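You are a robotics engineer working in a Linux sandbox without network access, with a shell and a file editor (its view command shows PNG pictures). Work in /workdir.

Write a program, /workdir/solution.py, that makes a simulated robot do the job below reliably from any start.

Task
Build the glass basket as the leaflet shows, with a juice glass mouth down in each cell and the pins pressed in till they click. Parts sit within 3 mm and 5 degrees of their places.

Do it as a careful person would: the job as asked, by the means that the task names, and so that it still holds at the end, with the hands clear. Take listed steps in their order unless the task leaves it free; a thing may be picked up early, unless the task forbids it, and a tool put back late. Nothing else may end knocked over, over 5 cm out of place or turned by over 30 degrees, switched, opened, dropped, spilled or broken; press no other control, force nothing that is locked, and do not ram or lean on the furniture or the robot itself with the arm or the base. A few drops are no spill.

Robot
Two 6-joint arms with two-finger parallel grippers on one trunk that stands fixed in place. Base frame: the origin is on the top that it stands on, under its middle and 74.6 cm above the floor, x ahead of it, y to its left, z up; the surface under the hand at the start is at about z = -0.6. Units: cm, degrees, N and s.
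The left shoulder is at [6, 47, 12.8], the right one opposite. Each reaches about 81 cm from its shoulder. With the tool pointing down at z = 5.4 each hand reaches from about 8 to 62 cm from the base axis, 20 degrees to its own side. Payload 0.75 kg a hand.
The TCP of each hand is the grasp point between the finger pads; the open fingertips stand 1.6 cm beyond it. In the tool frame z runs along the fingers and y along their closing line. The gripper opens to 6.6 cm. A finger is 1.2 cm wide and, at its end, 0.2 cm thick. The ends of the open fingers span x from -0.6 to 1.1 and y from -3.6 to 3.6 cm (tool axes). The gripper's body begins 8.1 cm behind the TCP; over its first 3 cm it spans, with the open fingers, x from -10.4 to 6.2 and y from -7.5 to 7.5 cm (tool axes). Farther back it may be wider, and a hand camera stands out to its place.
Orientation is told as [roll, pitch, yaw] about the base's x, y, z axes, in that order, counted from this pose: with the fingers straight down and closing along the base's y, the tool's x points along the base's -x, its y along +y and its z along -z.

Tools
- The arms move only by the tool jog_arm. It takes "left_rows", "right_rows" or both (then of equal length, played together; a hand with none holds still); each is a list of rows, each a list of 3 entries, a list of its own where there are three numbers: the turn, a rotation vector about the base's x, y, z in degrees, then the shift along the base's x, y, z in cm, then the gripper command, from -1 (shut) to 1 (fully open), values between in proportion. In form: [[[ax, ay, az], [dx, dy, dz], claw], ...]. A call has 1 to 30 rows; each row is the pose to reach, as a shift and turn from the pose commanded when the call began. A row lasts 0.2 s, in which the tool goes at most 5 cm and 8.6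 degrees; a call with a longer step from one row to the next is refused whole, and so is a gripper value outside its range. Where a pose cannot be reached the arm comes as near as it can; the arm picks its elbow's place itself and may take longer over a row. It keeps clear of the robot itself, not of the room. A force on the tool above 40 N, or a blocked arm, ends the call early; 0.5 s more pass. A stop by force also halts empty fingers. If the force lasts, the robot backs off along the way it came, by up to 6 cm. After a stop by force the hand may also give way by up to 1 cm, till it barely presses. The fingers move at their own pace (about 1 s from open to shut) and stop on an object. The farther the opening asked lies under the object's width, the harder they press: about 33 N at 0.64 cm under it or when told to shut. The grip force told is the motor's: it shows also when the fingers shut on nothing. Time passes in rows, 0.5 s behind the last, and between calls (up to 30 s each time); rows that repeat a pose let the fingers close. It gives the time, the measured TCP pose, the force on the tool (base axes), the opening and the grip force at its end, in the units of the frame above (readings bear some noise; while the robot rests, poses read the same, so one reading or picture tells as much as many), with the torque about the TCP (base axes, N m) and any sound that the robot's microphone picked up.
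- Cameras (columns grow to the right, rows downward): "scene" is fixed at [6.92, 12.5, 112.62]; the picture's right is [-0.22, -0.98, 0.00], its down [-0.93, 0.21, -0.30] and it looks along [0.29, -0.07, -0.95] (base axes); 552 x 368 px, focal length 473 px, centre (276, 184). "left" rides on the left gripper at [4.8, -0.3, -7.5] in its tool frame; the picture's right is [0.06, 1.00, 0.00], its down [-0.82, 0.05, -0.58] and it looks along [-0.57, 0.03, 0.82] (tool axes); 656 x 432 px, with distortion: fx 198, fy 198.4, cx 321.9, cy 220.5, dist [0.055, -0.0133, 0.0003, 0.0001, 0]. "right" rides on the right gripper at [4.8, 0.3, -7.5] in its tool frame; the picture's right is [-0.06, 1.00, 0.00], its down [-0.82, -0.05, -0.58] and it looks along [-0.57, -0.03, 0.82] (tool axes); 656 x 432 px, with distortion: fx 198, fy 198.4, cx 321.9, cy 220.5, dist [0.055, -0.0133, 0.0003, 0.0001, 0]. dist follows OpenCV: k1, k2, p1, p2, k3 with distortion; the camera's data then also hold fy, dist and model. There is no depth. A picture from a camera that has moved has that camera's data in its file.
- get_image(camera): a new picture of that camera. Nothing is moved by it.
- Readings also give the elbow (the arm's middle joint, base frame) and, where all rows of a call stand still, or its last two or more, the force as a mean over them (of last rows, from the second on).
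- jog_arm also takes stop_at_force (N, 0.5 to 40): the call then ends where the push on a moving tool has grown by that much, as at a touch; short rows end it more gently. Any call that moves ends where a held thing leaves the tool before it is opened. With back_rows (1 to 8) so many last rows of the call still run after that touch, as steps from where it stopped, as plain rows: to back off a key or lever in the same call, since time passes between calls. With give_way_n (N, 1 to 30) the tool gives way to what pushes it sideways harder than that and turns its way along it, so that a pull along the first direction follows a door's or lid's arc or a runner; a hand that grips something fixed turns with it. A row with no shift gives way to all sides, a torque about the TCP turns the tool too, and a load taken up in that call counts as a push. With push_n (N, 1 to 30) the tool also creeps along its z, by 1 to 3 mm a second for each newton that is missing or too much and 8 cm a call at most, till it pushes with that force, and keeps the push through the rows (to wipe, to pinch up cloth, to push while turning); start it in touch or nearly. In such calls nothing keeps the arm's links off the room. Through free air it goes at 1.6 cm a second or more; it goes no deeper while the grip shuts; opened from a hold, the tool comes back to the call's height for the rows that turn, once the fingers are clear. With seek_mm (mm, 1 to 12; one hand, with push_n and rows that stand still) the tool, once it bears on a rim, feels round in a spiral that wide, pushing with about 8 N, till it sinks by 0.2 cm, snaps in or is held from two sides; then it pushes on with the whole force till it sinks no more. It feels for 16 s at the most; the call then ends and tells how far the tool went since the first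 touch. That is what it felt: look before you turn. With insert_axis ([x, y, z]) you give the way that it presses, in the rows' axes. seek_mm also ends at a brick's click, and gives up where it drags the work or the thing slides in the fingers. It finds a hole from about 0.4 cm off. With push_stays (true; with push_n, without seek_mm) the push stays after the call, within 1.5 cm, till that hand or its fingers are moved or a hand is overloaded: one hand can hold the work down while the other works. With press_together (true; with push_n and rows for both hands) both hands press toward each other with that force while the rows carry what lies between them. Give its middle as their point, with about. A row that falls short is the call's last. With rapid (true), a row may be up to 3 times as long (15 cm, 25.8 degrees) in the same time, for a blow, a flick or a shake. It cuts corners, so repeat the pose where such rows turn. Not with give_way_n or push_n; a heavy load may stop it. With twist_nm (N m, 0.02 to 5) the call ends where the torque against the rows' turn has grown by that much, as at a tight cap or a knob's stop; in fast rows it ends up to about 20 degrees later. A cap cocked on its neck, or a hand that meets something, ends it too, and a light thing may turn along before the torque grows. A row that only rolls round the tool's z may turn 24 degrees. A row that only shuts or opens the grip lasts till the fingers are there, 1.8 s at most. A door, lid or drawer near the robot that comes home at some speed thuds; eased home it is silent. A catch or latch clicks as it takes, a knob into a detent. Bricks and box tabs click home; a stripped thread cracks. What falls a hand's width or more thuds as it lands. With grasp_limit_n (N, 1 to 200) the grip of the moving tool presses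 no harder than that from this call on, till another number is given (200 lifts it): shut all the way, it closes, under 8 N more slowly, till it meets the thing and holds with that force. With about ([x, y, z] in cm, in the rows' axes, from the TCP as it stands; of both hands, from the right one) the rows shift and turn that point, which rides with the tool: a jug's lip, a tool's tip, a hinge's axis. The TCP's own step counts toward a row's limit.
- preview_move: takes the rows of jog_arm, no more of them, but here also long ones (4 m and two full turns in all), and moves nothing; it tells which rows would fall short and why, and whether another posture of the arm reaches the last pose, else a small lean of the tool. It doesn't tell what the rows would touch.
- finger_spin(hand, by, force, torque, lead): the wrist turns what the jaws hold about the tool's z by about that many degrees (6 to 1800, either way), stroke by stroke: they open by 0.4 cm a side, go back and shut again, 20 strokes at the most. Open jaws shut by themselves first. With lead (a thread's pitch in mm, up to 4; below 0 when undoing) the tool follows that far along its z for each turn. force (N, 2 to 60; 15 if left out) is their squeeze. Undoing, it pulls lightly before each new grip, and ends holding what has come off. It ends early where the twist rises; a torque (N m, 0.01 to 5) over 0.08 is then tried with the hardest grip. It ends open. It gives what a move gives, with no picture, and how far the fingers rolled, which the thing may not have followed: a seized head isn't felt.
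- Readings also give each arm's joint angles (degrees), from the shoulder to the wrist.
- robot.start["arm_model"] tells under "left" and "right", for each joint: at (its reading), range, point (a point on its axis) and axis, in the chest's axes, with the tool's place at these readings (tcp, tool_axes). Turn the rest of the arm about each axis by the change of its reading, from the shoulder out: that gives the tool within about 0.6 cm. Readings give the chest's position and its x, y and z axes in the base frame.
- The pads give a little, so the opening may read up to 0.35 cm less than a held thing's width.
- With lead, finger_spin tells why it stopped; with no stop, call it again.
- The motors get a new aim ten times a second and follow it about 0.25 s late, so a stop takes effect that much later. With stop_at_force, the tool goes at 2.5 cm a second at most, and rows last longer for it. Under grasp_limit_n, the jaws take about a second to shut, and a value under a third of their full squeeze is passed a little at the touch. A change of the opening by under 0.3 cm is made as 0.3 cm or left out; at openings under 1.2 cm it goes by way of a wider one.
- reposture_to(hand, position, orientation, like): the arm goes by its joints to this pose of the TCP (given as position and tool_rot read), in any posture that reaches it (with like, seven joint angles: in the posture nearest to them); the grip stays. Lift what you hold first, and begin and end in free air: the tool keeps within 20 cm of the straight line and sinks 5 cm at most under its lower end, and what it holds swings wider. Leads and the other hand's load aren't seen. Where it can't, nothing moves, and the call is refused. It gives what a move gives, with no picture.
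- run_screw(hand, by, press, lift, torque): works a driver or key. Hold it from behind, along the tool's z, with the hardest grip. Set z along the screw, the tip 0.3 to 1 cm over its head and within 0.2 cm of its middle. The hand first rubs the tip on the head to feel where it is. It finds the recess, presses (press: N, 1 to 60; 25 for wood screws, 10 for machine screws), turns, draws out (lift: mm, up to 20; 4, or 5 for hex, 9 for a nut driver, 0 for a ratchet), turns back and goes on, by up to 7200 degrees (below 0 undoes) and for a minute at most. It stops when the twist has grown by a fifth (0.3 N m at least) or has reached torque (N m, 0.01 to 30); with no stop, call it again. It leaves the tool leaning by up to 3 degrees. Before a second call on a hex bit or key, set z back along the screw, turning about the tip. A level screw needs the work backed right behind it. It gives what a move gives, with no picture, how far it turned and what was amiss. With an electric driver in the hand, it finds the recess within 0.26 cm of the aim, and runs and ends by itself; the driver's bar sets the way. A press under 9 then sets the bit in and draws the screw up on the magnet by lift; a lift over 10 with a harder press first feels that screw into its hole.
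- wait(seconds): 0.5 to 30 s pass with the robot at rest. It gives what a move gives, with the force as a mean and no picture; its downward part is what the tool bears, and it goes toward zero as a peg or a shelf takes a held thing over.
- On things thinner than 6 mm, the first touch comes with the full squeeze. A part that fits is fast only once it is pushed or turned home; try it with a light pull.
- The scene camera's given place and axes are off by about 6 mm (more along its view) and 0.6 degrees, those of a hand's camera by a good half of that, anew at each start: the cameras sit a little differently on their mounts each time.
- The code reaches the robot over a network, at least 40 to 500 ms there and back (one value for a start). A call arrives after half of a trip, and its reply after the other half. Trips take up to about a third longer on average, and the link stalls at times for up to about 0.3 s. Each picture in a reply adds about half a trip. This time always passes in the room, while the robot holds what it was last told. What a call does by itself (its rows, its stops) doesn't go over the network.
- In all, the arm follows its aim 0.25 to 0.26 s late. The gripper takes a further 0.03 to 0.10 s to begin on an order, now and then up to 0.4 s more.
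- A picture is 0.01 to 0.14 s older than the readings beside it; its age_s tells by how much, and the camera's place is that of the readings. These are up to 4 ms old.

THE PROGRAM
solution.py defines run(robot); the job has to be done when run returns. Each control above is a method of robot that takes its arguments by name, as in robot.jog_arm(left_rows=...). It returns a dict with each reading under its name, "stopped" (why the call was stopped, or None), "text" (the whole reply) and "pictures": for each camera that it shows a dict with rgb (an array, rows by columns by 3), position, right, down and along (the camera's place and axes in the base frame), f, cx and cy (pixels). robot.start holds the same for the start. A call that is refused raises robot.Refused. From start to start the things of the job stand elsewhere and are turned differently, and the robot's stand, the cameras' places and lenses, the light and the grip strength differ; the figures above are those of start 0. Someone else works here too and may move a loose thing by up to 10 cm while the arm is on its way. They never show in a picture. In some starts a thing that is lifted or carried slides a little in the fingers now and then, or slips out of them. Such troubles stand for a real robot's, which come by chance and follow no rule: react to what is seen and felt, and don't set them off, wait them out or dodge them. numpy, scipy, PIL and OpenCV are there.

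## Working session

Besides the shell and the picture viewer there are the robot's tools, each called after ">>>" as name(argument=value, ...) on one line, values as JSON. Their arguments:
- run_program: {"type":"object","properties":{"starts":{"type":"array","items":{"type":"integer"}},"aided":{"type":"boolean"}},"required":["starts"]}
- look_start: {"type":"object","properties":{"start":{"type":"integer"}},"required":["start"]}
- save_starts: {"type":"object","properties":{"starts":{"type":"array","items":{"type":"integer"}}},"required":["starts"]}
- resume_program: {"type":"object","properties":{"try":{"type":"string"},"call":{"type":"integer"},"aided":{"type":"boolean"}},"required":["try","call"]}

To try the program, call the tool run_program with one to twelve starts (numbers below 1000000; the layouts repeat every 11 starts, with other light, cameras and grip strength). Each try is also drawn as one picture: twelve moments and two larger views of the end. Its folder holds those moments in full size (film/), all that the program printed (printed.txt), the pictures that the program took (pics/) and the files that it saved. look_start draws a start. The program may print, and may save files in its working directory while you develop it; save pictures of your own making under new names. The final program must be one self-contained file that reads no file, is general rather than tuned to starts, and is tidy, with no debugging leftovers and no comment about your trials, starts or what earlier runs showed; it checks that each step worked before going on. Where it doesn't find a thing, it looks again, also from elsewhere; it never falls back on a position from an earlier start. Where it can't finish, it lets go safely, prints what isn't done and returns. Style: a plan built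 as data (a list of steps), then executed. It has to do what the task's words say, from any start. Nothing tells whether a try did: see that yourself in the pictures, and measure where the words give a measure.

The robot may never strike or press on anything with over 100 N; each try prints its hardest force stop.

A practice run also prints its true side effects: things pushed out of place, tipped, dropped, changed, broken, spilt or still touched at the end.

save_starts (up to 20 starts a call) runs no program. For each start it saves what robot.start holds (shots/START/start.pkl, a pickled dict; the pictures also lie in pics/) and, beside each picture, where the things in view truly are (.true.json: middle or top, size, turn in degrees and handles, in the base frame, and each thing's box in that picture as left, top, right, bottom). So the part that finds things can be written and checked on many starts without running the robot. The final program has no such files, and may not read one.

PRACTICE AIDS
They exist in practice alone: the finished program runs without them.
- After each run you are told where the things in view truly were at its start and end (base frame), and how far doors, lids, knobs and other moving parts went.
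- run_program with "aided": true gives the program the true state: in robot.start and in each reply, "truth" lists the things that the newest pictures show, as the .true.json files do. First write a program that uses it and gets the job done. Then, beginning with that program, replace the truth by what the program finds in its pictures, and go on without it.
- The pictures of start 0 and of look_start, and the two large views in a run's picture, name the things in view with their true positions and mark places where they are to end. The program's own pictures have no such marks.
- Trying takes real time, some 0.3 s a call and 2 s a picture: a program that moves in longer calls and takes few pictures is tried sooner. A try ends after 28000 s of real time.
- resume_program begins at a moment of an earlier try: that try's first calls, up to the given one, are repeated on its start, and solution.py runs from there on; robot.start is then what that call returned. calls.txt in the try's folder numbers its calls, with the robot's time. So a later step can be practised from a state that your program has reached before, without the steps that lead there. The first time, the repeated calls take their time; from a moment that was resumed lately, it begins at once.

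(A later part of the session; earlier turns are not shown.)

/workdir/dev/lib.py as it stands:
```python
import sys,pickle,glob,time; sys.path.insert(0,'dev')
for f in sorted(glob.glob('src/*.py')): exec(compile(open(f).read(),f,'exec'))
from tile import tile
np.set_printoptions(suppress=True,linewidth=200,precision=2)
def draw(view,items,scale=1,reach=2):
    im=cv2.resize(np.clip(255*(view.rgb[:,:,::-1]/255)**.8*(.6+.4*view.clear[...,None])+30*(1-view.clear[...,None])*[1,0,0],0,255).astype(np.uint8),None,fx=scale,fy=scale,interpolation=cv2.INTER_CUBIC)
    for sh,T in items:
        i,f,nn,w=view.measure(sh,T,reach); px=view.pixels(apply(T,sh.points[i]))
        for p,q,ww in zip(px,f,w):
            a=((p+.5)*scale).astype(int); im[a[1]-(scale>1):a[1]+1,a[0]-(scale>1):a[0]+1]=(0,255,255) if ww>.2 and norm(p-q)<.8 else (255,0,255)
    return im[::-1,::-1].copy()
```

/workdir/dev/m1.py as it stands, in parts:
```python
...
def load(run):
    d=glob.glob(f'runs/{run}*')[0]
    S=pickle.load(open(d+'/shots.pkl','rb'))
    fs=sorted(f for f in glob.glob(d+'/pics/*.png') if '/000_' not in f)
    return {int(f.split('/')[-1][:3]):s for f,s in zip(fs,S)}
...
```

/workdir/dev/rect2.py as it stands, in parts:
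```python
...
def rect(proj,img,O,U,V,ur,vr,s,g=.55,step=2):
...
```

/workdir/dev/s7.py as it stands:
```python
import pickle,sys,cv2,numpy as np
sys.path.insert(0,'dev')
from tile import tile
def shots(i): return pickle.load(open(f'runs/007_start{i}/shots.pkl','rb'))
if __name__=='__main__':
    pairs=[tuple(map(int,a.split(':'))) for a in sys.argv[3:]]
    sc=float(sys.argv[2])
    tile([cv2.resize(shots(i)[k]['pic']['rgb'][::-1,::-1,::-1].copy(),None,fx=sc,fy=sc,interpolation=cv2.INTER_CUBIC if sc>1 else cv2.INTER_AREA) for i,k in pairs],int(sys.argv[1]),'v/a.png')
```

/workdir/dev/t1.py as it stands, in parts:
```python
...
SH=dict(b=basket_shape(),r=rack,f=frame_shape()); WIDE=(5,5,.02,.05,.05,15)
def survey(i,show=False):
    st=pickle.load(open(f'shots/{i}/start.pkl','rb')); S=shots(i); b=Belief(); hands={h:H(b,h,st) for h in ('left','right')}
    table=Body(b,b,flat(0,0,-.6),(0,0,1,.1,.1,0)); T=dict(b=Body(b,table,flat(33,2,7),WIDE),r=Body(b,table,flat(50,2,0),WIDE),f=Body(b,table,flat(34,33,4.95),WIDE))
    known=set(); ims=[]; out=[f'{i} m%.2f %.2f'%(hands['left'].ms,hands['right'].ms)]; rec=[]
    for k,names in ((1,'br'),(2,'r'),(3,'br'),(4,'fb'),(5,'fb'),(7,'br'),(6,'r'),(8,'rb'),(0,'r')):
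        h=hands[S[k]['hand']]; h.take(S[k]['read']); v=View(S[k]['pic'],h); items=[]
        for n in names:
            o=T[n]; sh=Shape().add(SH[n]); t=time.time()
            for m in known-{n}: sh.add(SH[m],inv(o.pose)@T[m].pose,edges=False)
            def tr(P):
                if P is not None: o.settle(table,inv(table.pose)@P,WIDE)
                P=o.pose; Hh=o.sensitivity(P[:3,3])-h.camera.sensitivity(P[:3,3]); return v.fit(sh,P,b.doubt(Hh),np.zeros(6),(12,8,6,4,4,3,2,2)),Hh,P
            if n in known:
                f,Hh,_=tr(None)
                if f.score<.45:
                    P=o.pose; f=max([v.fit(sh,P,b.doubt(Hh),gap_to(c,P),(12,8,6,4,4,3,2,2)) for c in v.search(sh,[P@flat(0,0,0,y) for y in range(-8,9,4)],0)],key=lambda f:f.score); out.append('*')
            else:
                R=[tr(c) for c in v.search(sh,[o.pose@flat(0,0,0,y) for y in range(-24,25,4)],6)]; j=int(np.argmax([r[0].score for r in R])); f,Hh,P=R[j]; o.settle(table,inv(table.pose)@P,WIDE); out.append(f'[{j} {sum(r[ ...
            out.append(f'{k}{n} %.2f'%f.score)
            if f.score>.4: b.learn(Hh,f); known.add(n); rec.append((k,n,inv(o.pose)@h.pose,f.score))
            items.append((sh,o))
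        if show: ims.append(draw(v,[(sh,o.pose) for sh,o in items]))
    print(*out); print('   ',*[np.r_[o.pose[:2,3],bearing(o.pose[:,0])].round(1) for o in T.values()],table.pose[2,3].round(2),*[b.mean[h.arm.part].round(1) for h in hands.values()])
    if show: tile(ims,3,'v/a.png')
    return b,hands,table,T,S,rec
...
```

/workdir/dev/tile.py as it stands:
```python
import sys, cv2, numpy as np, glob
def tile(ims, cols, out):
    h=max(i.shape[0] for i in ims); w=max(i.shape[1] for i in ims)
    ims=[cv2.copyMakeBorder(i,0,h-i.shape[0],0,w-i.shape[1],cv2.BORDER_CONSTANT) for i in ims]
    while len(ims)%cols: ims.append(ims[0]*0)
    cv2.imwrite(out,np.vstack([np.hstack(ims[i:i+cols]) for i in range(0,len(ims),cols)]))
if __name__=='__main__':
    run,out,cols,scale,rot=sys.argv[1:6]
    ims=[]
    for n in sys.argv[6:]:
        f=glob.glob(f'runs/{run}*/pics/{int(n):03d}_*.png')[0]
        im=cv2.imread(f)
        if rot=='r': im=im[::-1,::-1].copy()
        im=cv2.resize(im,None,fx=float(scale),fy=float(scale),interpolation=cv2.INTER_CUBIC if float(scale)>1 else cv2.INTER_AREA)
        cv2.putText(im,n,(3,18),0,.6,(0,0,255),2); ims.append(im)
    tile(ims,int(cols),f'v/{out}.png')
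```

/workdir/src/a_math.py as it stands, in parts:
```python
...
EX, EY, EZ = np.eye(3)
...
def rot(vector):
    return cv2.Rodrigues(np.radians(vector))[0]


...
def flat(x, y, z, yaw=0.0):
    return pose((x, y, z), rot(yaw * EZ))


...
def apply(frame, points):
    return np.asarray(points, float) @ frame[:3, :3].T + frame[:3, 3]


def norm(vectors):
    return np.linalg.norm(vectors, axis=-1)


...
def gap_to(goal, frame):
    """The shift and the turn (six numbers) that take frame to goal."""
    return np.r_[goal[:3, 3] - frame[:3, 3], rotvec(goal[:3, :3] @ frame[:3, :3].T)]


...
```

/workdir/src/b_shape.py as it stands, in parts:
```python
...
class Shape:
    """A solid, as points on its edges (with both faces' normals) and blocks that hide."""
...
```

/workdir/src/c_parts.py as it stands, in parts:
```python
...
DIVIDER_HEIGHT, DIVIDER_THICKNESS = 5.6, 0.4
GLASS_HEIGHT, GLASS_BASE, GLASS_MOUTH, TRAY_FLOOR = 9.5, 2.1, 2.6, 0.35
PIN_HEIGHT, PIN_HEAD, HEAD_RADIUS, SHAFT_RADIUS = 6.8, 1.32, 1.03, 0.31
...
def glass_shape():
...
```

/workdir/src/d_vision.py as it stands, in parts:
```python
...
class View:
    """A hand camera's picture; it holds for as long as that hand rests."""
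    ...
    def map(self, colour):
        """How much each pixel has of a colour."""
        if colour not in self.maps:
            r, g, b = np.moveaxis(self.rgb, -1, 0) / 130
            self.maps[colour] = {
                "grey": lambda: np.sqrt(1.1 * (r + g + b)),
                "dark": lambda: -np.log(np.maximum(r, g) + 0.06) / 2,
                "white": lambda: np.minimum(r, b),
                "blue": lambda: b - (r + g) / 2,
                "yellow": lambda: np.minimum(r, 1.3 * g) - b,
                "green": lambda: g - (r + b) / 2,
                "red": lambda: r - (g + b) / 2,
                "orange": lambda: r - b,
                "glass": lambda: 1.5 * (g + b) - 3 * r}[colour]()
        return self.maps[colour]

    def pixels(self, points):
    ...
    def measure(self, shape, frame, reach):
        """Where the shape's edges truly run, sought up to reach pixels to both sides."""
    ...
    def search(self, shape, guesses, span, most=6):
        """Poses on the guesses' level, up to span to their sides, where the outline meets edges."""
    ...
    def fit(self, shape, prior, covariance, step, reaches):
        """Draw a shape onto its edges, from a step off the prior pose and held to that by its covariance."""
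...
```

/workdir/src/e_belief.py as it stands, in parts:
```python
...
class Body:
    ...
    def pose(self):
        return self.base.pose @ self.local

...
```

View /workdir/v/a.png

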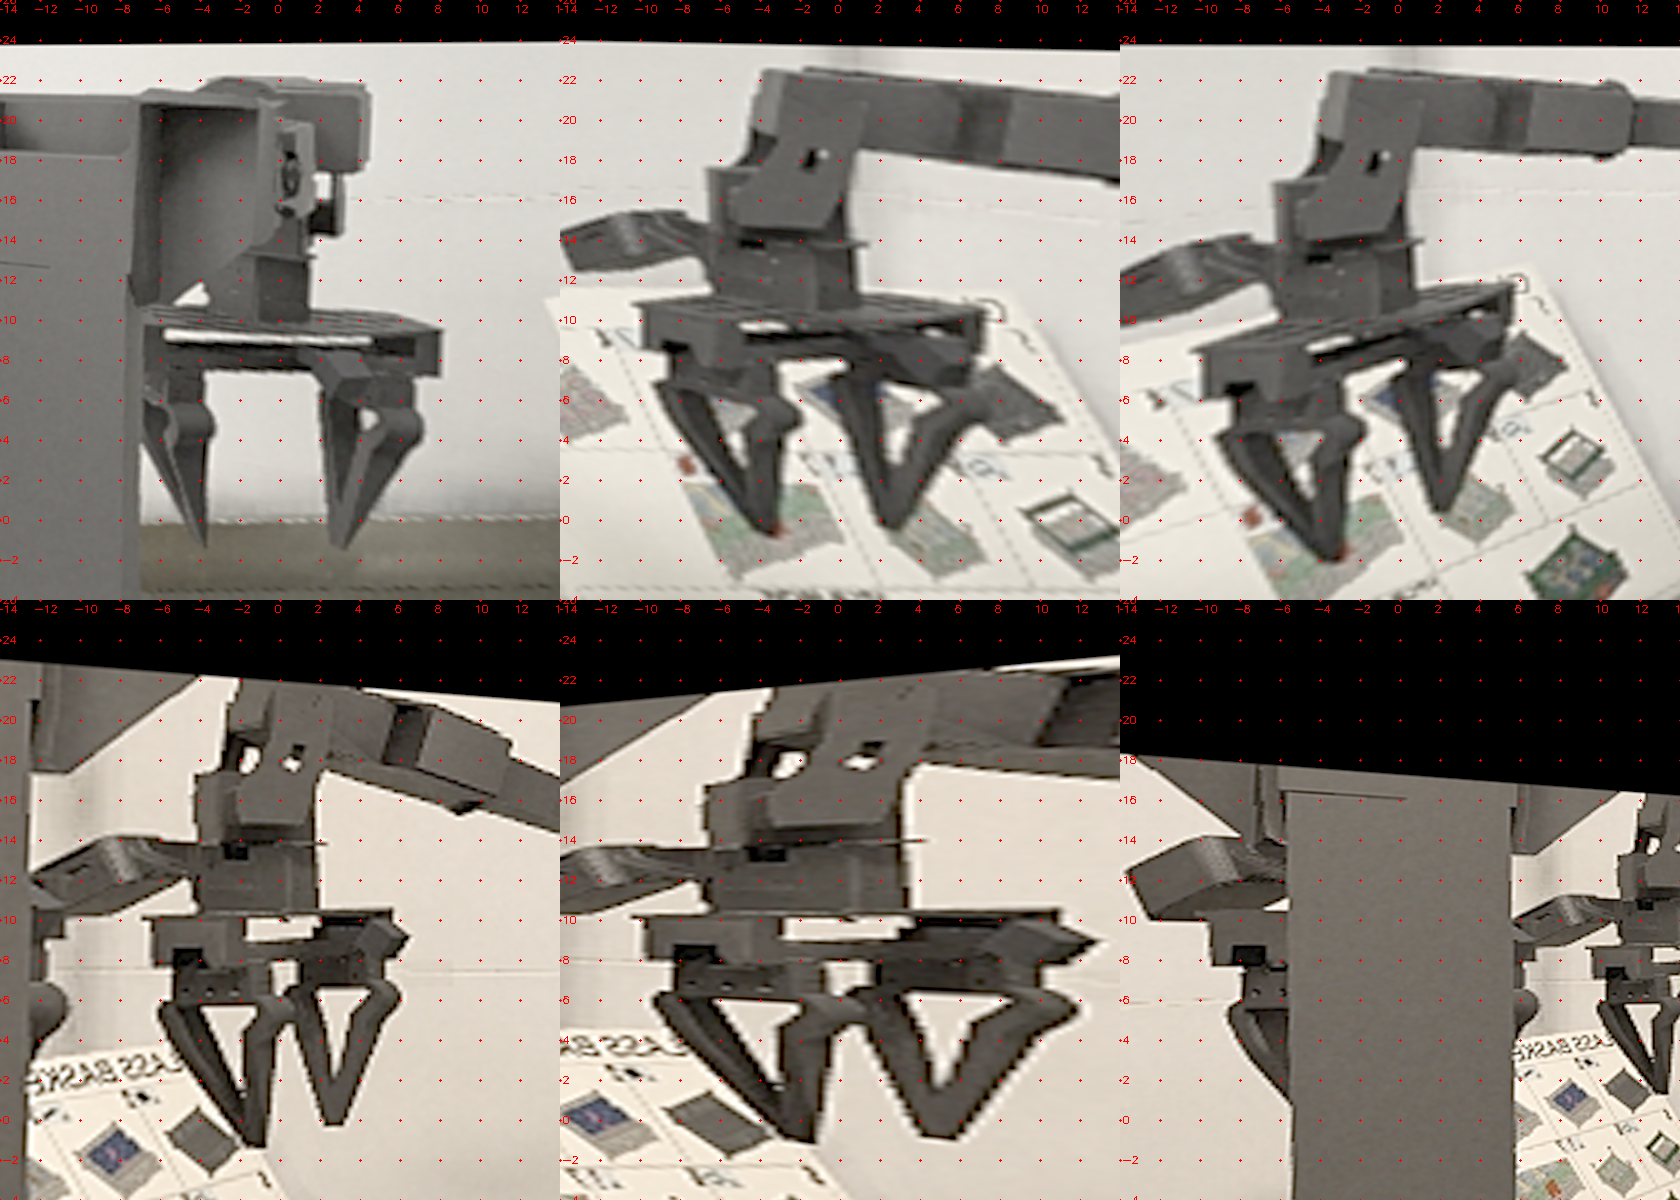

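```bash
cd /workdir && rm -f v/a.png && sed -i "s/for k,names in ((1,'br'),(2,'r'),(3,'br'),(4,'fb'),(5,'fb'),(7,'br'),(6,'r'),(8,'rb'),(0,'r')):/for k,names in ((4,'f'),(5,'fb'),(2,'r'),(1,'br'),(3,'br'),(4,'fb'),(8,'br'),(0,'r'),(7,'br'),(6,'r')):/" dev/t1.py && sed -i 's/^import sys,pickle,glob,time;/import os; os.environ["OPENBLAS_NUM_THREADS"]="1"\nimport sys,pickle,glob,time;/' dev/lib.py && cat > dev/t2.py <<'E'
from t1 import *
from rect2 import rect
ims=[]; OUT={}
for i in range(11):
    b,hands,table,T,S,rec=survey(i); cams={}
    for k,n,X,sc in rec: h=hands[S[k]['hand']]; cams[k]=(T[n].pose@X,h.camera.local)
    OUT[i]=dict(cams=cams,table=table.pose,T={n:o.pose for n,o in T.items()})
pickle.dump(OUT,open('dev/lay.pkl','wb'))
E
python3 dev/t2.py; cat >> dev/lib.py <<'E'
from types import SimpleNamespace as NS
def view7(i,k,_c={}):
    from s7 import shots
    if 'L' not in _c: _c['L']=pickle.load(open('dev/lay.pkl','rb'))
    P,M=_c['L'][i]['cams'][k]; return View(shots(i)[k]['pic'],NS(pose=P,gap=6.6,camera=NS(pose=P@M))),_c['L'][i]
E
cat > /tmp/a.py <<'E'
import sys; sys.path.insert(0,'dev')
from lib import *
from rect2 import rect
ims=[]
for i in range(11):
    v,L=view7(i,4); K=L['T']['r']
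    ims.append(rect(v.pixels,v.rgb,K[2,3]*EZ,-EY,EX,(-70,-2),(30,76),7,.9,4))
tile(ims,4,'v/a.png')
E
python3 /tmp/a.py
```

```text
0 m0.92 0.92 [3 3 0.6s] 4f 0.62 5f 0.62 [0 1 0.7s] 5b 0.73 [0 1 1.3s] 2r 0.61 1b 0.47 1r 0.61 3b 0.78 3r 0.62 4f 0.61 4b 0.77 8b 0.85 8r 0.63 0r 0.61 7b 0.79 7r 0.66 6r 0.54
    [32.6 -1.1 -5.1] [49.6 -1.1  0.1] [34.2 29.1  5. ] -0.69 [-1.2 -0.  -0.   0.1 -2.6  3.4  0.1  0.2 -0.  -0.2] [-0.9 -0.1  0.4  0.2  1.  -1.1  0.  -0.1 -0.  -0. ]
1 m0.87 0.93 [0 4 0.5s] 4f 0.64 5f 0.54 [1 1 0.7s] 5b 0.70 [0 1 1.3s] 2r 0.61 1b 0.77 1r 0.65 3b 0.81 3r 0.62 4f 0.64 4b 0.77 8b 0.75 8r 0.56 0r 0.59 7b 0.73 7r 0.62 6r 0.55
    [33.9  5.1  9.3] [50.7  3.7  8.7] [31.7 37.6 -4.8] -0.38 [-1.  -0.2  0.2  0.7 -1.2  0.7  0.   0.   0.   0. ] [-0.   0.1 -0.  -1.6  2.2 -2.   0.   0.   0.  -0. ]
2 m0.86 0.99 [3 5 0.6s] 4f 0.61 5f 0.58 [0 2 0.7s] 5b 0.71 [1 2 1.4s] 2r 0.55 1b 0.75 1r 0.56 3b 0.72 3r 0.64 4f 0.61 4b 0.74 8b 0.46 * 8r 0.12 * 0r 0.22 * 7b 0.33 * 7r 0.55 * 6r 0.49
    [33.6 -2.2 -9.6] [50.7 -3.7 -6.8] [34.8 30.2 11.5] 0.16 [-1.4 -0.3 -0.7  3.1 -0.7 -2.  -0.2 -0.1 -0.  -0.2] [-1.7 -1.9 -0.6  2.2  2.1 -0.7 -1.1  0.2 -0.1  0.4]
3 m0.94 0.96 [5 3 0.6s] 4f 0.65 5f 0.57 [0 1 0.7s] 5b 0.71 [0 1 1.4s] 2r 0.56 1b 0.79 1r 0.58 3b 0.70 3r 0.61 4f 0.65 4b 0.76 8b 0.70 8r 0.63 0r 0.57 7b 0.75 7r 0.53 6r 0.46
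    [27.9  7.7 -2.4] [47.6  5.2 -3.5] [32.2 40.7  2.5] -1.08 [-0.  -0.   0.3 -0.1  0.5 -0.5  0.1 -0.   0.  -0. ] [-0.   0.   0.1  0.3  0.4  0.6  0.2  0.   0.  -0.1]
4 m0.86 0.91 [1 3 0.6s] 4f 0.61 5f 0.53 [4 2 0.7s] 5b 0.59 [0 1 1.4s] 2r 0.54 1b 0.69 1r 0.51 3b 0.69 3r 0.53 4f 0.60 4b 0.66 8b 0.63 8r 0.58 0r 0.52 7b 0.65 7r 0.55 6r 0.54
    [34.1  6.7  5.1] [50.8  5.  -2.4] [ 38.8  38.6 -16.2] -0.6 [ 0.9 -0.2  0.2 -1.1  1.5  1.4  0.  -0.   0.  -0.1] [ 0.6  0.2  0.  -0.4 -0.6  2.   0.1  0.   0.  -0. ]
5 m0.88 0.96 [4 4 0.5s] 4f 0.60 5f 0.58 [0 1 0.7s] 5b 0.72 [0 1 1.3s] 2r 0.61 1b 0.80 1r 0.57 3b 0.79 3r 0.62 4f 0.60 4b 0.80 8b 0.65 8r 0.54 0r 0.50 7b 0.70 7r 0.53 6r 0.54
    [29.4 -1.6 -1.6] [48.7 -1.7  2.1] [ 32.2  33.9 -16.9] -0.23 [-0.3  0.   0.2 -0.  -0.5 -0.2 -0.  -0.   0.   0. ] [-0.1  0.1 -0.  -0.3  0.8  0.3 -0.   0.   0.   0. ]
6 m0.88 0.92 [5 4 0.5s] 4f 0.61 5f 0.57 [0 1 0.7s] 5b 0.68 [0 1 1.3s] 2r 0.62 1b 0.82 1r 0.54 3b 0.71 3r 0.61 4f 0.61 4b 0.74 8b 0.71 8r 0.57 0r 0.52 7b 0.78 7r 0.61 6r 0.53
    [30.5  2.4  6.4] [49.9  2.6  4.5] [ 27.5  34.9 -11.8] -0.2 [ 0.7 -0.4  0.2 -1.8  0.6  1.7 -0.  -0.1  0.  -0.1] [-0.1 -0.1  0.1  0.5  0.4 -1.1 -0.  -0.1 -0.  -0. ]
7 m0.91 0.97 [4 2 0.5s] 4f 0.64 5f 0.57 [0 1 0.7s] 5b 0.74 [0 1 1.4s] 2r 0.57 1b 0.79 1r 0.56 3b 0.77 3r 0.65 4f 0.64 4b 0.80 8b 0.74 8r 0.55 0r 0.53 7b 0.75 7r 0.58 6r 0.46
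    [ 33.    5.5 -12.6] [50.1  1.5 -8.4] [ 35.3  38.7 -18.4] -0.44 [-0.1  0.2 -0.   0.5 -0.9 -2.  -0.   0.1 -0.   0. ] [ 1.   0.6 -0.1 -2.3 -1.6 -3.4  0.1  0.1 -0.  -0.1]
8 m0.91 0.94 [1 3 0.5s] 4f 0.61 5f 0.50 [5 3 0.7s] 5b 0.56 [0 1 1.3s] 2r 0.54 1b 0.71 1r 0.50 3b 0.61 3r 0.51 4f 0.61 4b 0.58 * 8b 0.63 8r 0.58 0r 0.52 7b 0.73 7r 0.48 6r 0.48
    [28.8  5.5  0.7] [49.1  8.3  8.3] [31.6 39.9 -1.7] -1.06 [-0.4  0.2  0.1  2.   0.4 -1.4 -0.  -0.1 -0.   0. ] [-0.6 -0.  -0.1  3.  -0.8  1.9 -0.1 -0.1  0.  -0. ]
9 m0.87 0.95 [2 4 0.6s] 4f 0.62 5f 0.55 [0 1 0.7s] 5b 0.76 [0 1 1.3s] 2r 0.62 1b 0.80 1r 0.63 3b 0.78 3r 0.64 4f 0.62 4b 0.78 8b 0.67 8r 0.58 0r 0.54 7b 0.70 7r 0.59 6r 0.46
    [33.2  5.9 -8.7] [49.   3.5 -7.3] [35.8 36.2 -8.9] -1.06 [ 0.6 -0.1  0.2 -2.   0.2  4.4 -0.  -0.1  0.  -0.1] [-0.5 -0.1  0.1  1.   1.   1.5  0.1 -0.1  0.  -0.1]
10 m0.83 0.98 [0 3 0.5s] 4f 0.64 5f 0.57 [3 2 0.7s] 5b 0.76 [0 1 1.3s] 2r 0.56 1b 0.86 1r 0.66 3b 0.79 3r 0.71 4f 0.63 4b 0.78 8b 0.79 8r 0.59 0r 0.60 7b 0.73 7r 0.66 6r 0.52
    [33.8  3.6  2.1] [49.   2.3  2.4] [29.8 33.6  2.6] -0.89 [ 0.3 -0.   0.3 -0.5  0.5  3.5 -0.  -0.   0.  -0. ] [ 0.7  0.4 -0.2 -1.5  0.2 -1.8 -0.   0.  -0.  -0. ]
```

View /workdir/v/a.png

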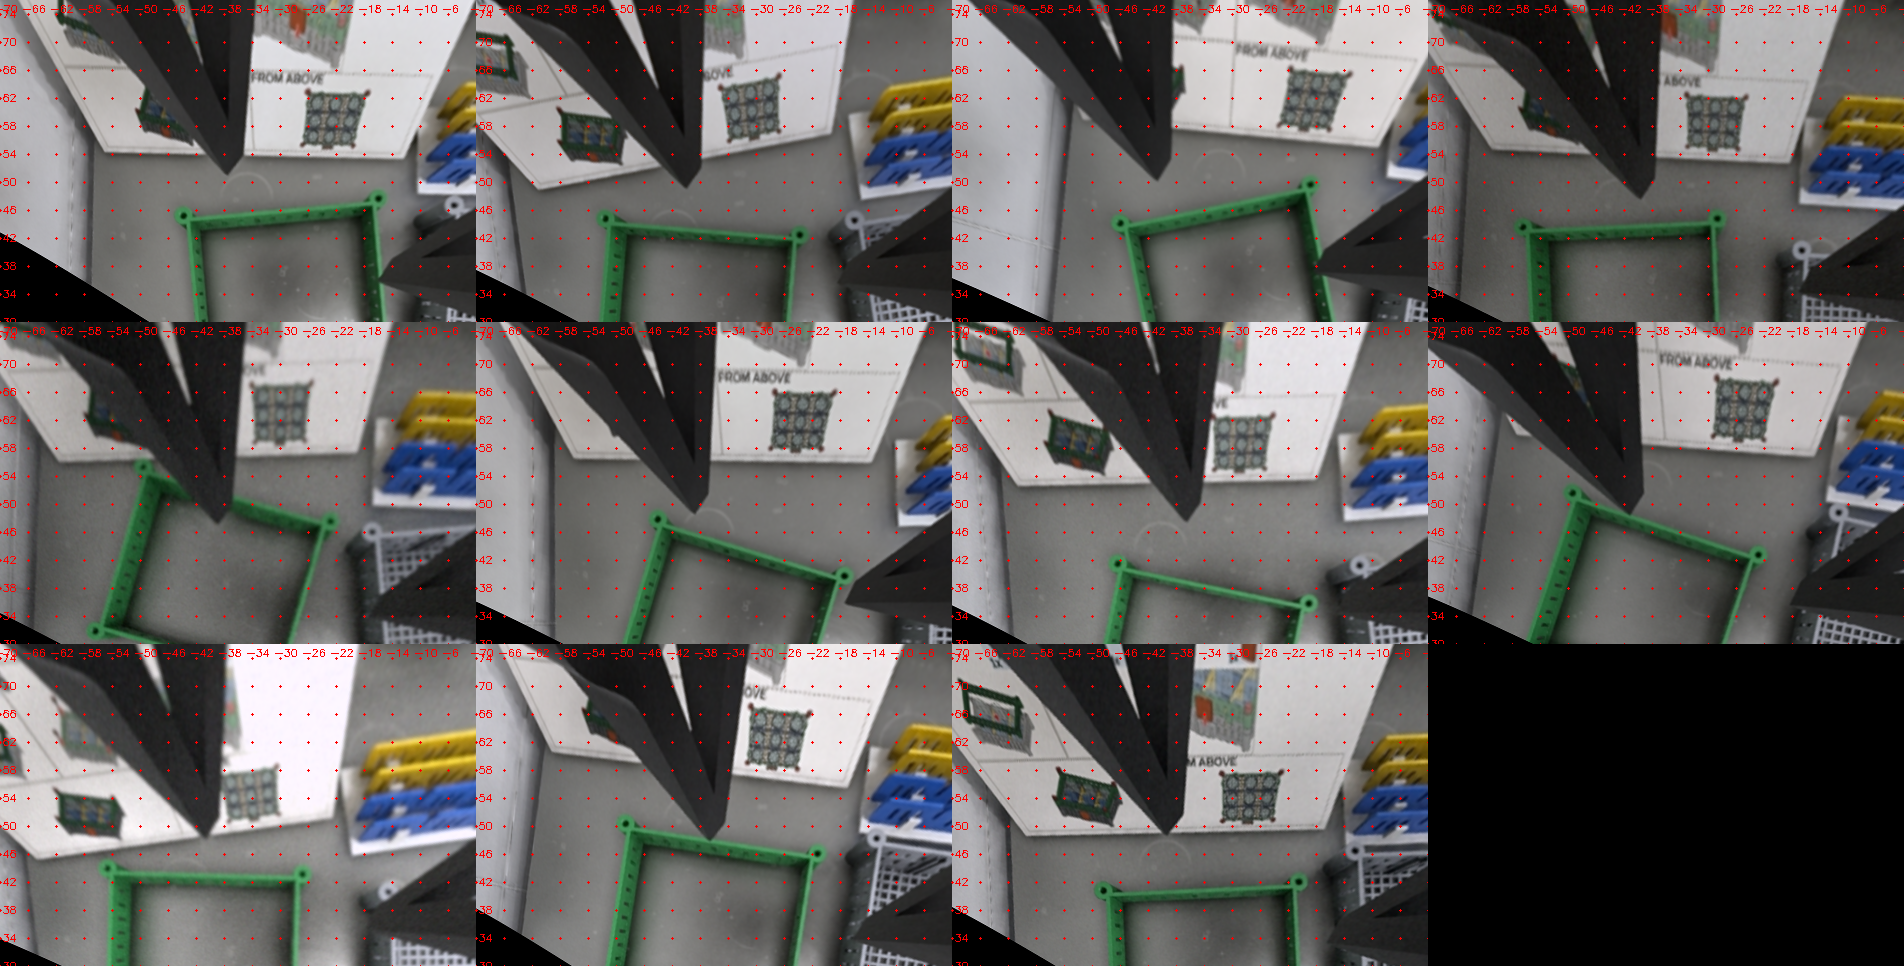

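```bash
cd /workdir && rm -f v/a.png
cat > dev/t3.py <<'E'
from lib import *
import lib
def mk(H,rb,rm,fl,up):
    lib.GLASS_HEIGHT,lib.GLASS_BASE,lib.GLASS_MOUTH=H,rb,rm
    return Shape().add(lib.glass_shape(),pose(fl*EZ,rot(180*EX)) if up else pose((fl+H)*EZ))
P=np.array([9.5,2.1,2.6,.35]); G=[]; ims=[]
for i in (0,1,3,5,6,7,9,10):
    v,L=view7(i,0); v2,_=view7(i,8); z=L['table'][2,3]; R=[]; t=time.time()
    for up in (0,1):
        sh=mk(*P,up)
        for c in v.search(sh,[flat(34,-26,z)],18,20):
            f=v.fit(sh,c,np.diag([1,1,.01,.01,.01,.01]),np.zeros(6),(6,4,3,2,2)); R.append((f.score*min(1,f.count/50),up,f.pose))
    K=[]
    for r in sorted(R,key=lambda r:-r[0]):
        if all(norm(r[2][:2,3]-k[2][:2,3])>4 for k in K): K.append(r)
    print(i,'%.1f'%(time.time()-t),*[f'{s:.2f}{"du"[u]}{T[:2,3].round()}' for s,u,T in K[:11]])
    G+=[[v,u,T] for s,u,T in K[:6]]
    if len(ims)<4: ims.append(draw(v,[(mk(*P,u),T) for s,u,T in K[:9]],3)[420:1180,480:1380])
tile(ims,2,'v/a.png')
for reach in (4,3,3,2,2):
    N=4+2*len(G); Hh=np.eye(N)*1.; Hh[3,3]=1e6; g=np.zeros(N)
    sh={u:mk(*P,u) for u in (0,1)}; d={u:[(mk(*(P+1e-4*e),u).points-sh[u].points)/1e-4 for e in np.eye(4)] for u in (0,1)}
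    for j,(v,u,T) in enumerate(G):
        i,f,n,w=v.measure(sh[u],T,reach); X=apply(T,sh[u].points[i]); px=v.pixels(X); miss=((f-px)*n).sum(1); pull=np.stack([((v.pixels(X+.01*e)-px)*n).sum(1)*100 for e in np.eye(3)],1)
        J=np.zeros((len(i),N)); J[:,4+2*j:6+2*j]=pull[:,:2]
        for m in range(4): J[:,m]=(d[u][m][i]*pull).sum(1)
        w=w/(1+(miss*4/reach)**2); Hh+=J.T@(J*w[:,None]); g+=J.T@(w*miss)
    x=np.linalg.solve(Hh,g)*1.3; P=P+x[:4]
    for j in range(len(G)): G[j][2]=pose((*x[4+2*j:6+2*j],0))@G[j][2]
    print(P)
E
python3 dev/t3.py
```

```text
0 0.4 0.74u[ 23. -24.] 0.69d[ 32. -32.] 0.64u[ 23. -32.] 0.63u[ 24. -41.] 0.63d[ 39. -23.] 0.56d[ 40. -31.] 0.53d[ 40. -40.] 0.52d[ 31. -23.] 0.40d[ 32. -40.] 0.35d[ 51. -11.] 0.29u[ 51. -29.]
1 0.4 0.74u[ 30. -35.] 0.68d[ 43. -15.] 0.63u[ 28. -27.] 0.58d[ 44. -23.] 0.57d[ 46. -31.] 0.55d[ 36. -25.] 0.52u[ 26. -18.] 0.51d[ 38. -33.] 0.35d[ 34. -16.] 0.34d[54. -5.] 0.29u[48. -9.]
3 0.4 0.67u[ 19. -30.] 0.55d[ 36. -22.] 0.55u[ 20. -13.] 0.55u[ 19. -21.] 0.54d[ 36. -30.] 0.46d[ 28. -21.] 0.45d[ 28. -13.] 0.44u[ 27. -30.] 0.32u[ 22. -36.] 0.30d[48. -5.] 0.25u[ 49. -16.]
5 0.4 0.68u[ 21. -32.] 0.63u[ 29. -31.] 0.59u[ 20. -23.] 0.53d[ 37. -22.] 0.49d[ 37. -31.] 0.48d[ 38. -39.] 0.42d[ 28. -23.] 0.38d[ 29. -40.] 0.32d[ 51. -11.] 0.32d[ 51. -29.] 0.23u[ 49. -19.]
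6 0.4 0.66d[ 43. -21.] 0.65u[ 26. -30.] 0.65d[ 44. -38.] 0.62d[ 43. -29.] 0.60u[ 27. -38.] 0.60u[ 26. -22.] 0.58d[ 34. -21.] 0.54d[ 35. -30.] 0.38d[ 35. -38.] 0.26d[49. -7.] 0.23d[ 53. -21.]
7 0.4 0.76u[ 19. -26.] 0.57d[ 36. -25.] 0.53u[ 19. -18.] 0.52d[ 36. -34.] 0.50d[ 27. -17.] 0.46u[ 35. -18.] 0.45d[ 27. -26.] 0.42d[ 28. -34.] 0.40d[51. -7.] 0.29u[ 19. -35.] 0.27u[ 51. -13.]
9 0.4 0.65u[ 17. -23.] 0.59u[ 18. -14.] 0.57d[ 33. -24.] 0.55d[ 34. -16.] 0.52d[ 25. -23.] 0.52d[ 26. -15.] 0.45u[50. -5.] 0.41d[ 24. -32.] 0.37u[ 15. -31.] 0.32u[ 33. -33.] 0.31u[ 20. -38.]
10 0.4 0.72u[ 23. -36.] 0.66u[ 23. -27.] 0.65u[ 23. -19.] 0.62d[ 32. -19.] 0.61d[ 31. -36.] 0.60d[ 40. -20.] 0.56d[ 40. -28.] 0.50d[ 39. -37.] 0.49u[ 31. -27.] 0.33d[48. -7.] 0.24u[ 50. -11.]
[9.18 2.26 2.68 0.35]
[9.1  2.29 2.7  0.35]
[9.08 2.31 2.7  0.35]
[9.08 2.31 2.7  0.35]
[9.08 2.31 2.7  0.35]
```

View /workdir/v/a.png

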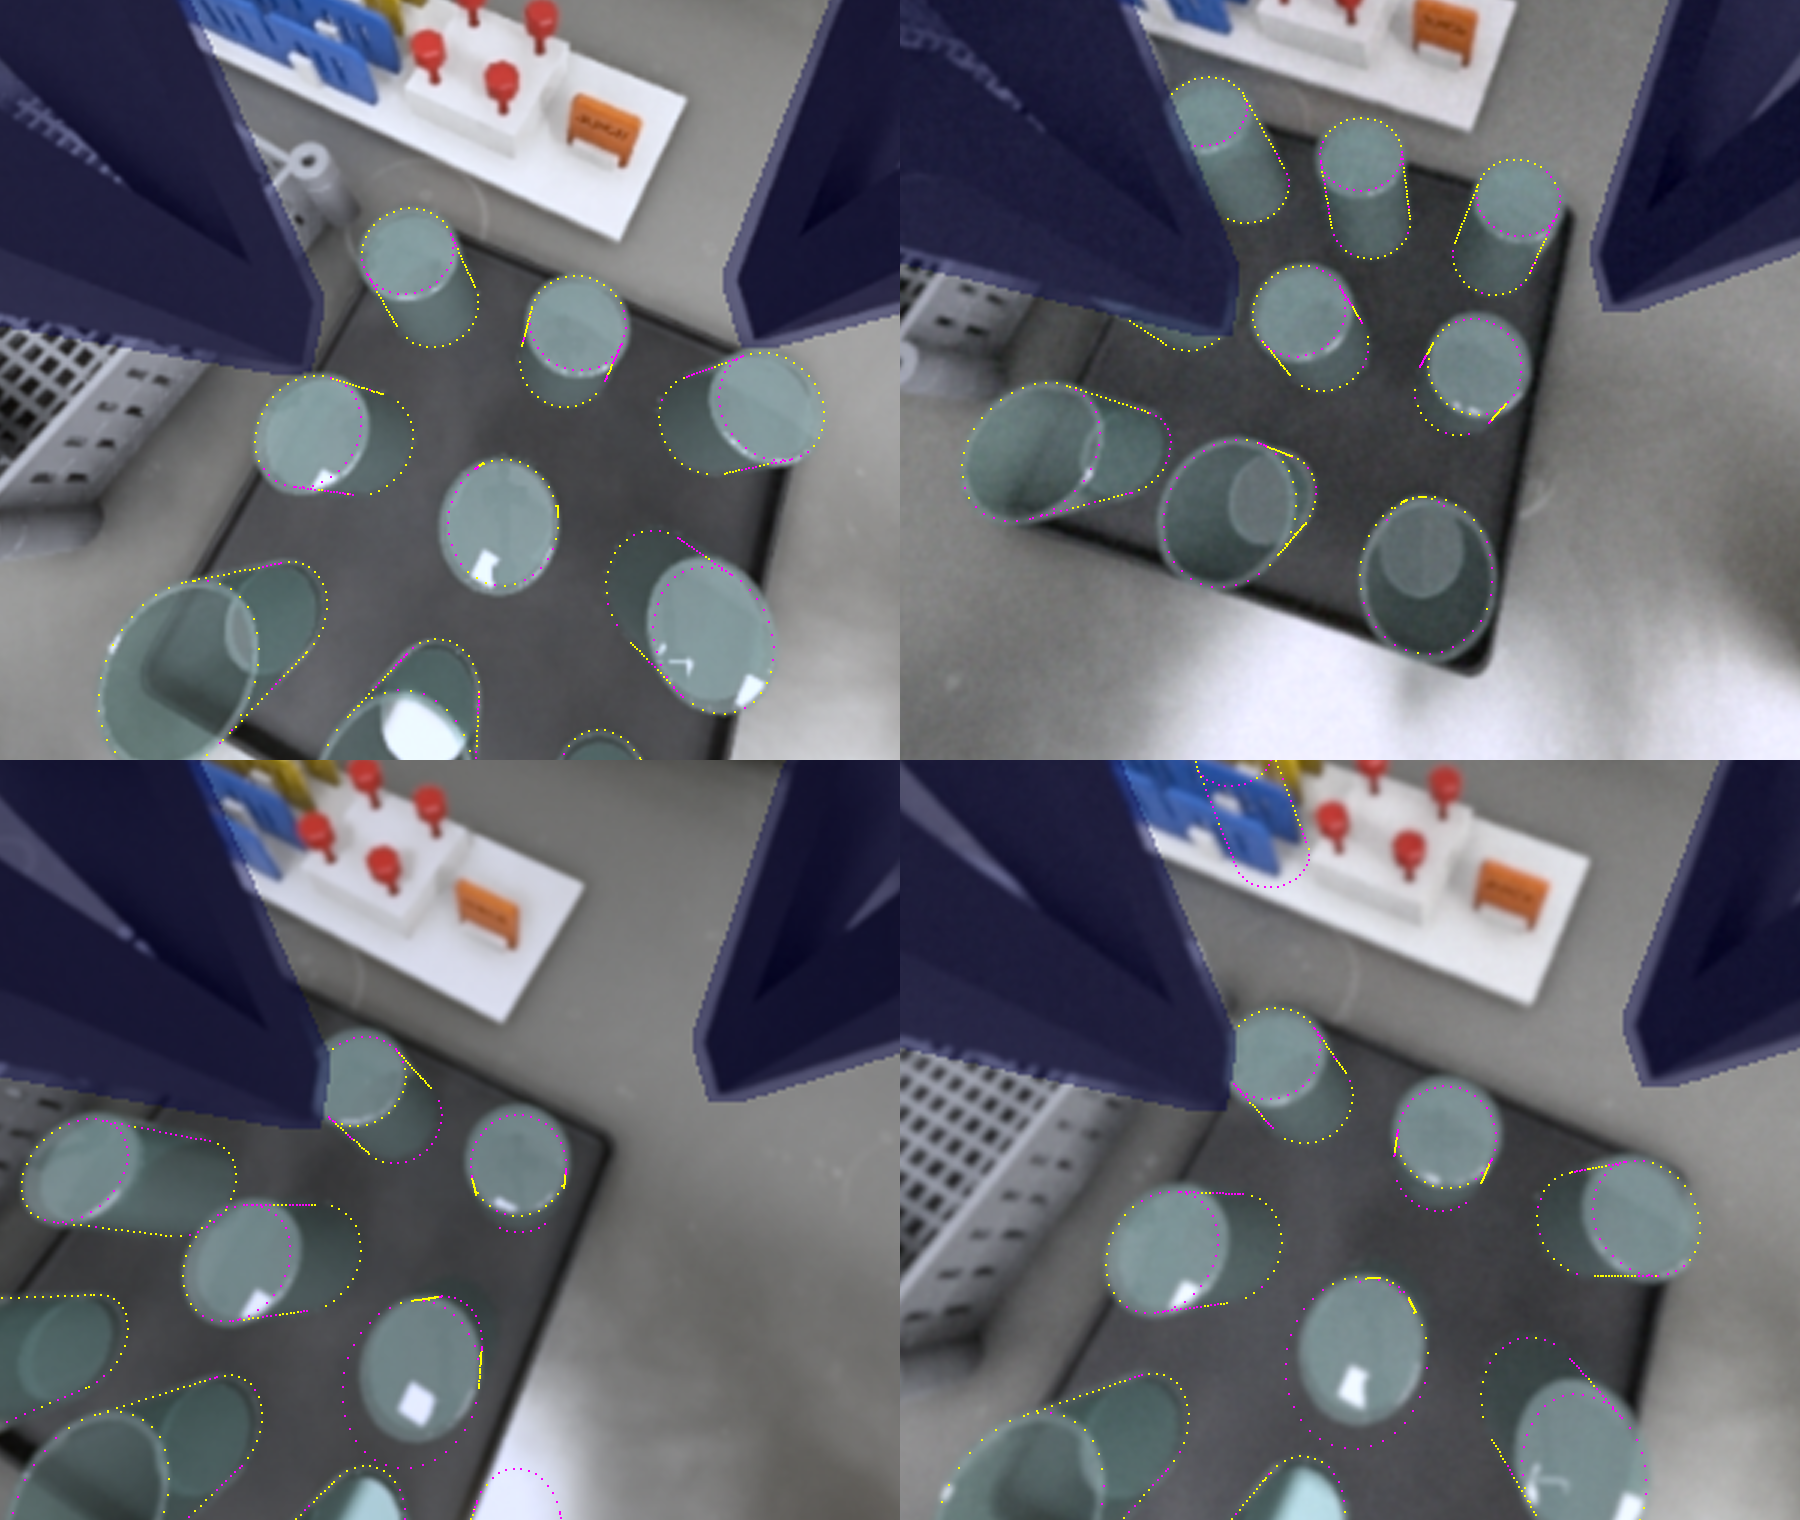

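```bash
cd /workdir && sed -i 's/= 9.5, 2.1, 2.6, 0.35/= 9.0, 2.3, 2.7, 0.6/' src/c_parts.py && sed -i 's/"glass": lambda: 1.5 \* (g + b) - 3 \* r}/"glass": lambda: np.maximum(1.5 * (g + b) - 3 * r - 4 * np.maximum(np.abs(g - b) - 0.1, 0), -0.1)}/' src/d_vision.py && cat > dev/t4.py <<'E'
from lib import *
from t1 import SH
rng=np.random.default_rng(0); rows=[]
def kinds(v,sh,T):
    i,f,n,w=v.measure(sh,T,2); miss=((f-v.pixels(apply(T,sh.points[i])))*n).sum(1); g=np.minimum(1,2*w)*np.exp(-miss**2)
    return [g[sh.kinds[i]==k].mean() if (sh.kinds[i]==k).sum()>8 else np.nan for k in ('rim','post','slot','grid')]
for i in (0,1,3,4,5,6,8):
    for k in (1,3,5,7,8):
        v,L=view7(i,k); B=L['T']['b']; sh=SH['b']; C=np.diag(np.square([2,2,.2,.4,.4,5]))
        F=[v.fit(sh,B,C,rng.normal(size=6)*[.8,.8,0,0,0,3]*(n>0),(8,6,4,4,3,2,2)) for n in range(14)]; best=max(F,key=lambda f:f.score)
        for f in F: rows.append([norm(gap_to(f.pose,best.pose)/[.25,.25,.25,1,1,1])<1,f.score,*kinds(v,sh,f.pose),k])
R=np.array(rows,float)
for t in (1,0): print(t,(R[:,0]==t).sum(),'\n',np.nanpercentile(R[R[:,0]==t,1:6],(0,5,50,95,100),axis=0))
print({k:R[R[:,6]==k,0].mean().round(2) for k in (1,3,5,7,8)})
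G=np.exp(np.nanmean(np.log(R[:,2:6]+.02),1))
for t in (1,0): print(np.percentile(G[R[:,0]==t],(0,5,50,95,99,100)))
E
time python3 dev/t4.py; sed -i 's/P=np.array(\[9.5,2.1,2.6,.35\])/P=np.array([9,2.3,2.7,.6])/' dev/t3.py; python3 dev/t3.py
```

```text
1 319 
 [[0.48 0.53 0.43 0.35 0.59]
 [0.57 0.55 0.62 0.41 0.63]
 [0.71 0.75 0.74 0.53 0.82]
 [0.82 0.97 0.84 0.65 0.95]
 [0.85 0.98 0.9  0.71 0.97]]
0 171 
 [[0.15 0.13 0.02 0.12 0.12]
 [0.21 0.19 0.07 0.19 0.21]
 [0.4  0.46 0.21 0.28 0.51]
 [0.53 0.73 0.46 0.49 0.79]
 [0.59 0.79 0.74 0.56 0.94]]
{1: np.float64(0.55), 3: np.float64(0.48), 5: np.float64(0.79), 7: np.float64(0.55), 8: np.float64(0.89)}
[0.57 0.6  0.72 0.83 0.86 0.86]
[0.15 0.22 0.35 0.53 0.59 0.6 ]
0 0.4 0.95d[ 31. -32.] 0.90u[ 22. -24.] 0.87u[ 23. -32.] 0.84d[ 40. -40.] 0.84d[ 31. -23.] 0.83d[ 39. -23.] 0.81u[ 24. -41.] 0.80d[ 40. -31.] 0.76d[ 32. -40.] 0.32u[ 51. -29.] 0.24d[25. -9.]
1 0.4 0.85u[ 30. -35.] 0.85d[ 36. -25.] 0.78d[ 44. -23.] 0.77d[ 46. -31.] 0.77u[ 28. -27.] 0.76d[ 43. -15.] 0.73d[ 38. -33.] 0.67u[ 26. -18.] 0.39d[ 34. -16.] 0.36d[ 45. -11.] 0.23d[ 54. -11.]
3 0.4 0.88d[ 36. -30.] 0.81u[ 19. -21.] 0.81d[ 36. -21.] 0.77d[ 28. -21.] 0.77u[ 19. -13.] 0.74d[ 28. -13.] 0.69u[ 19. -30.] 0.66d[ 28. -30.] 0.26u[ 24. -36.] 0.23d[47. -6.] 0.22d[ 47. -17.]
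5 0.4 0.85d[ 37. -31.] 0.79d[ 37. -22.] 0.78d[ 29. -31.] 0.78d[ 28. -23.] 0.77u[ 20. -23.] 0.66d[ 38. -39.] 0.66d[ 29. -40.] 0.60u[ 20. -32.] 0.43u[ 21. -40.] 0.30d[ 51. -29.] 0.27d[ 43. -12.]
6 0.4 0.91d[ 35. -29.] 0.87d[ 43. -29.] 0.84u[ 26. -30.] 0.80d[ 43. -21.] 0.80d[ 34. -21.] 0.77u[ 27. -38.] 0.74d[ 44. -38.] 0.73d[ 35. -38.] 0.73u[ 26. -21.] 0.22d[ 50. -10.] 0.21u[54. -6.]
7 0.4 0.86d[ 36. -34.] 0.79d[ 36. -25.] 0.76d[ 27. -17.] 0.74d[ 27. -26.] 0.71u[ 19. -18.] 0.70d[ 28. -34.] 0.68u[ 35. -17.] 0.66u[ 19. -26.] 0.27u[ 19. -35.] 0.23d[ 44. -10.] 0.20d[ 49. -14.]
9 0.4 0.85d[ 33. -24.] 0.82d[ 25. -23.] 0.80u[ 17. -22.] 0.78d[ 26. -15.] 0.77d[ 24. -32.] 0.72u[ 17. -14.] 0.70d[ 33. -33.] 0.54d[ 34. -16.] 0.42u[ 15. -31.] 0.25d[45. -8.] 0.24d[ 24. -10.]
10 0.4 0.91u[ 23. -27.] 0.84u[ 23. -19.] 0.81d[ 40. -20.] 0.78d[ 40. -28.] 0.76d[ 39. -37.] 0.76d[ 32. -19.] 0.73d[ 31. -28.] 0.67d[ 31. -36.] 0.65u[ 22. -36.] 0.24u[ 51. -26.] 0.24d[ 51. -14.]
[9.01 2.31 2.69 0.6 ]
[9.01 2.31 2.69 0.6 ]
[9.01 2.31 2.69 0.6 ]
[9.01 2.31 2.69 0.6 ]
[9.01 2.31 2.69 0.6 ]
real	0m14.835s
user	0m14.745s
sys	0m0.080s
```

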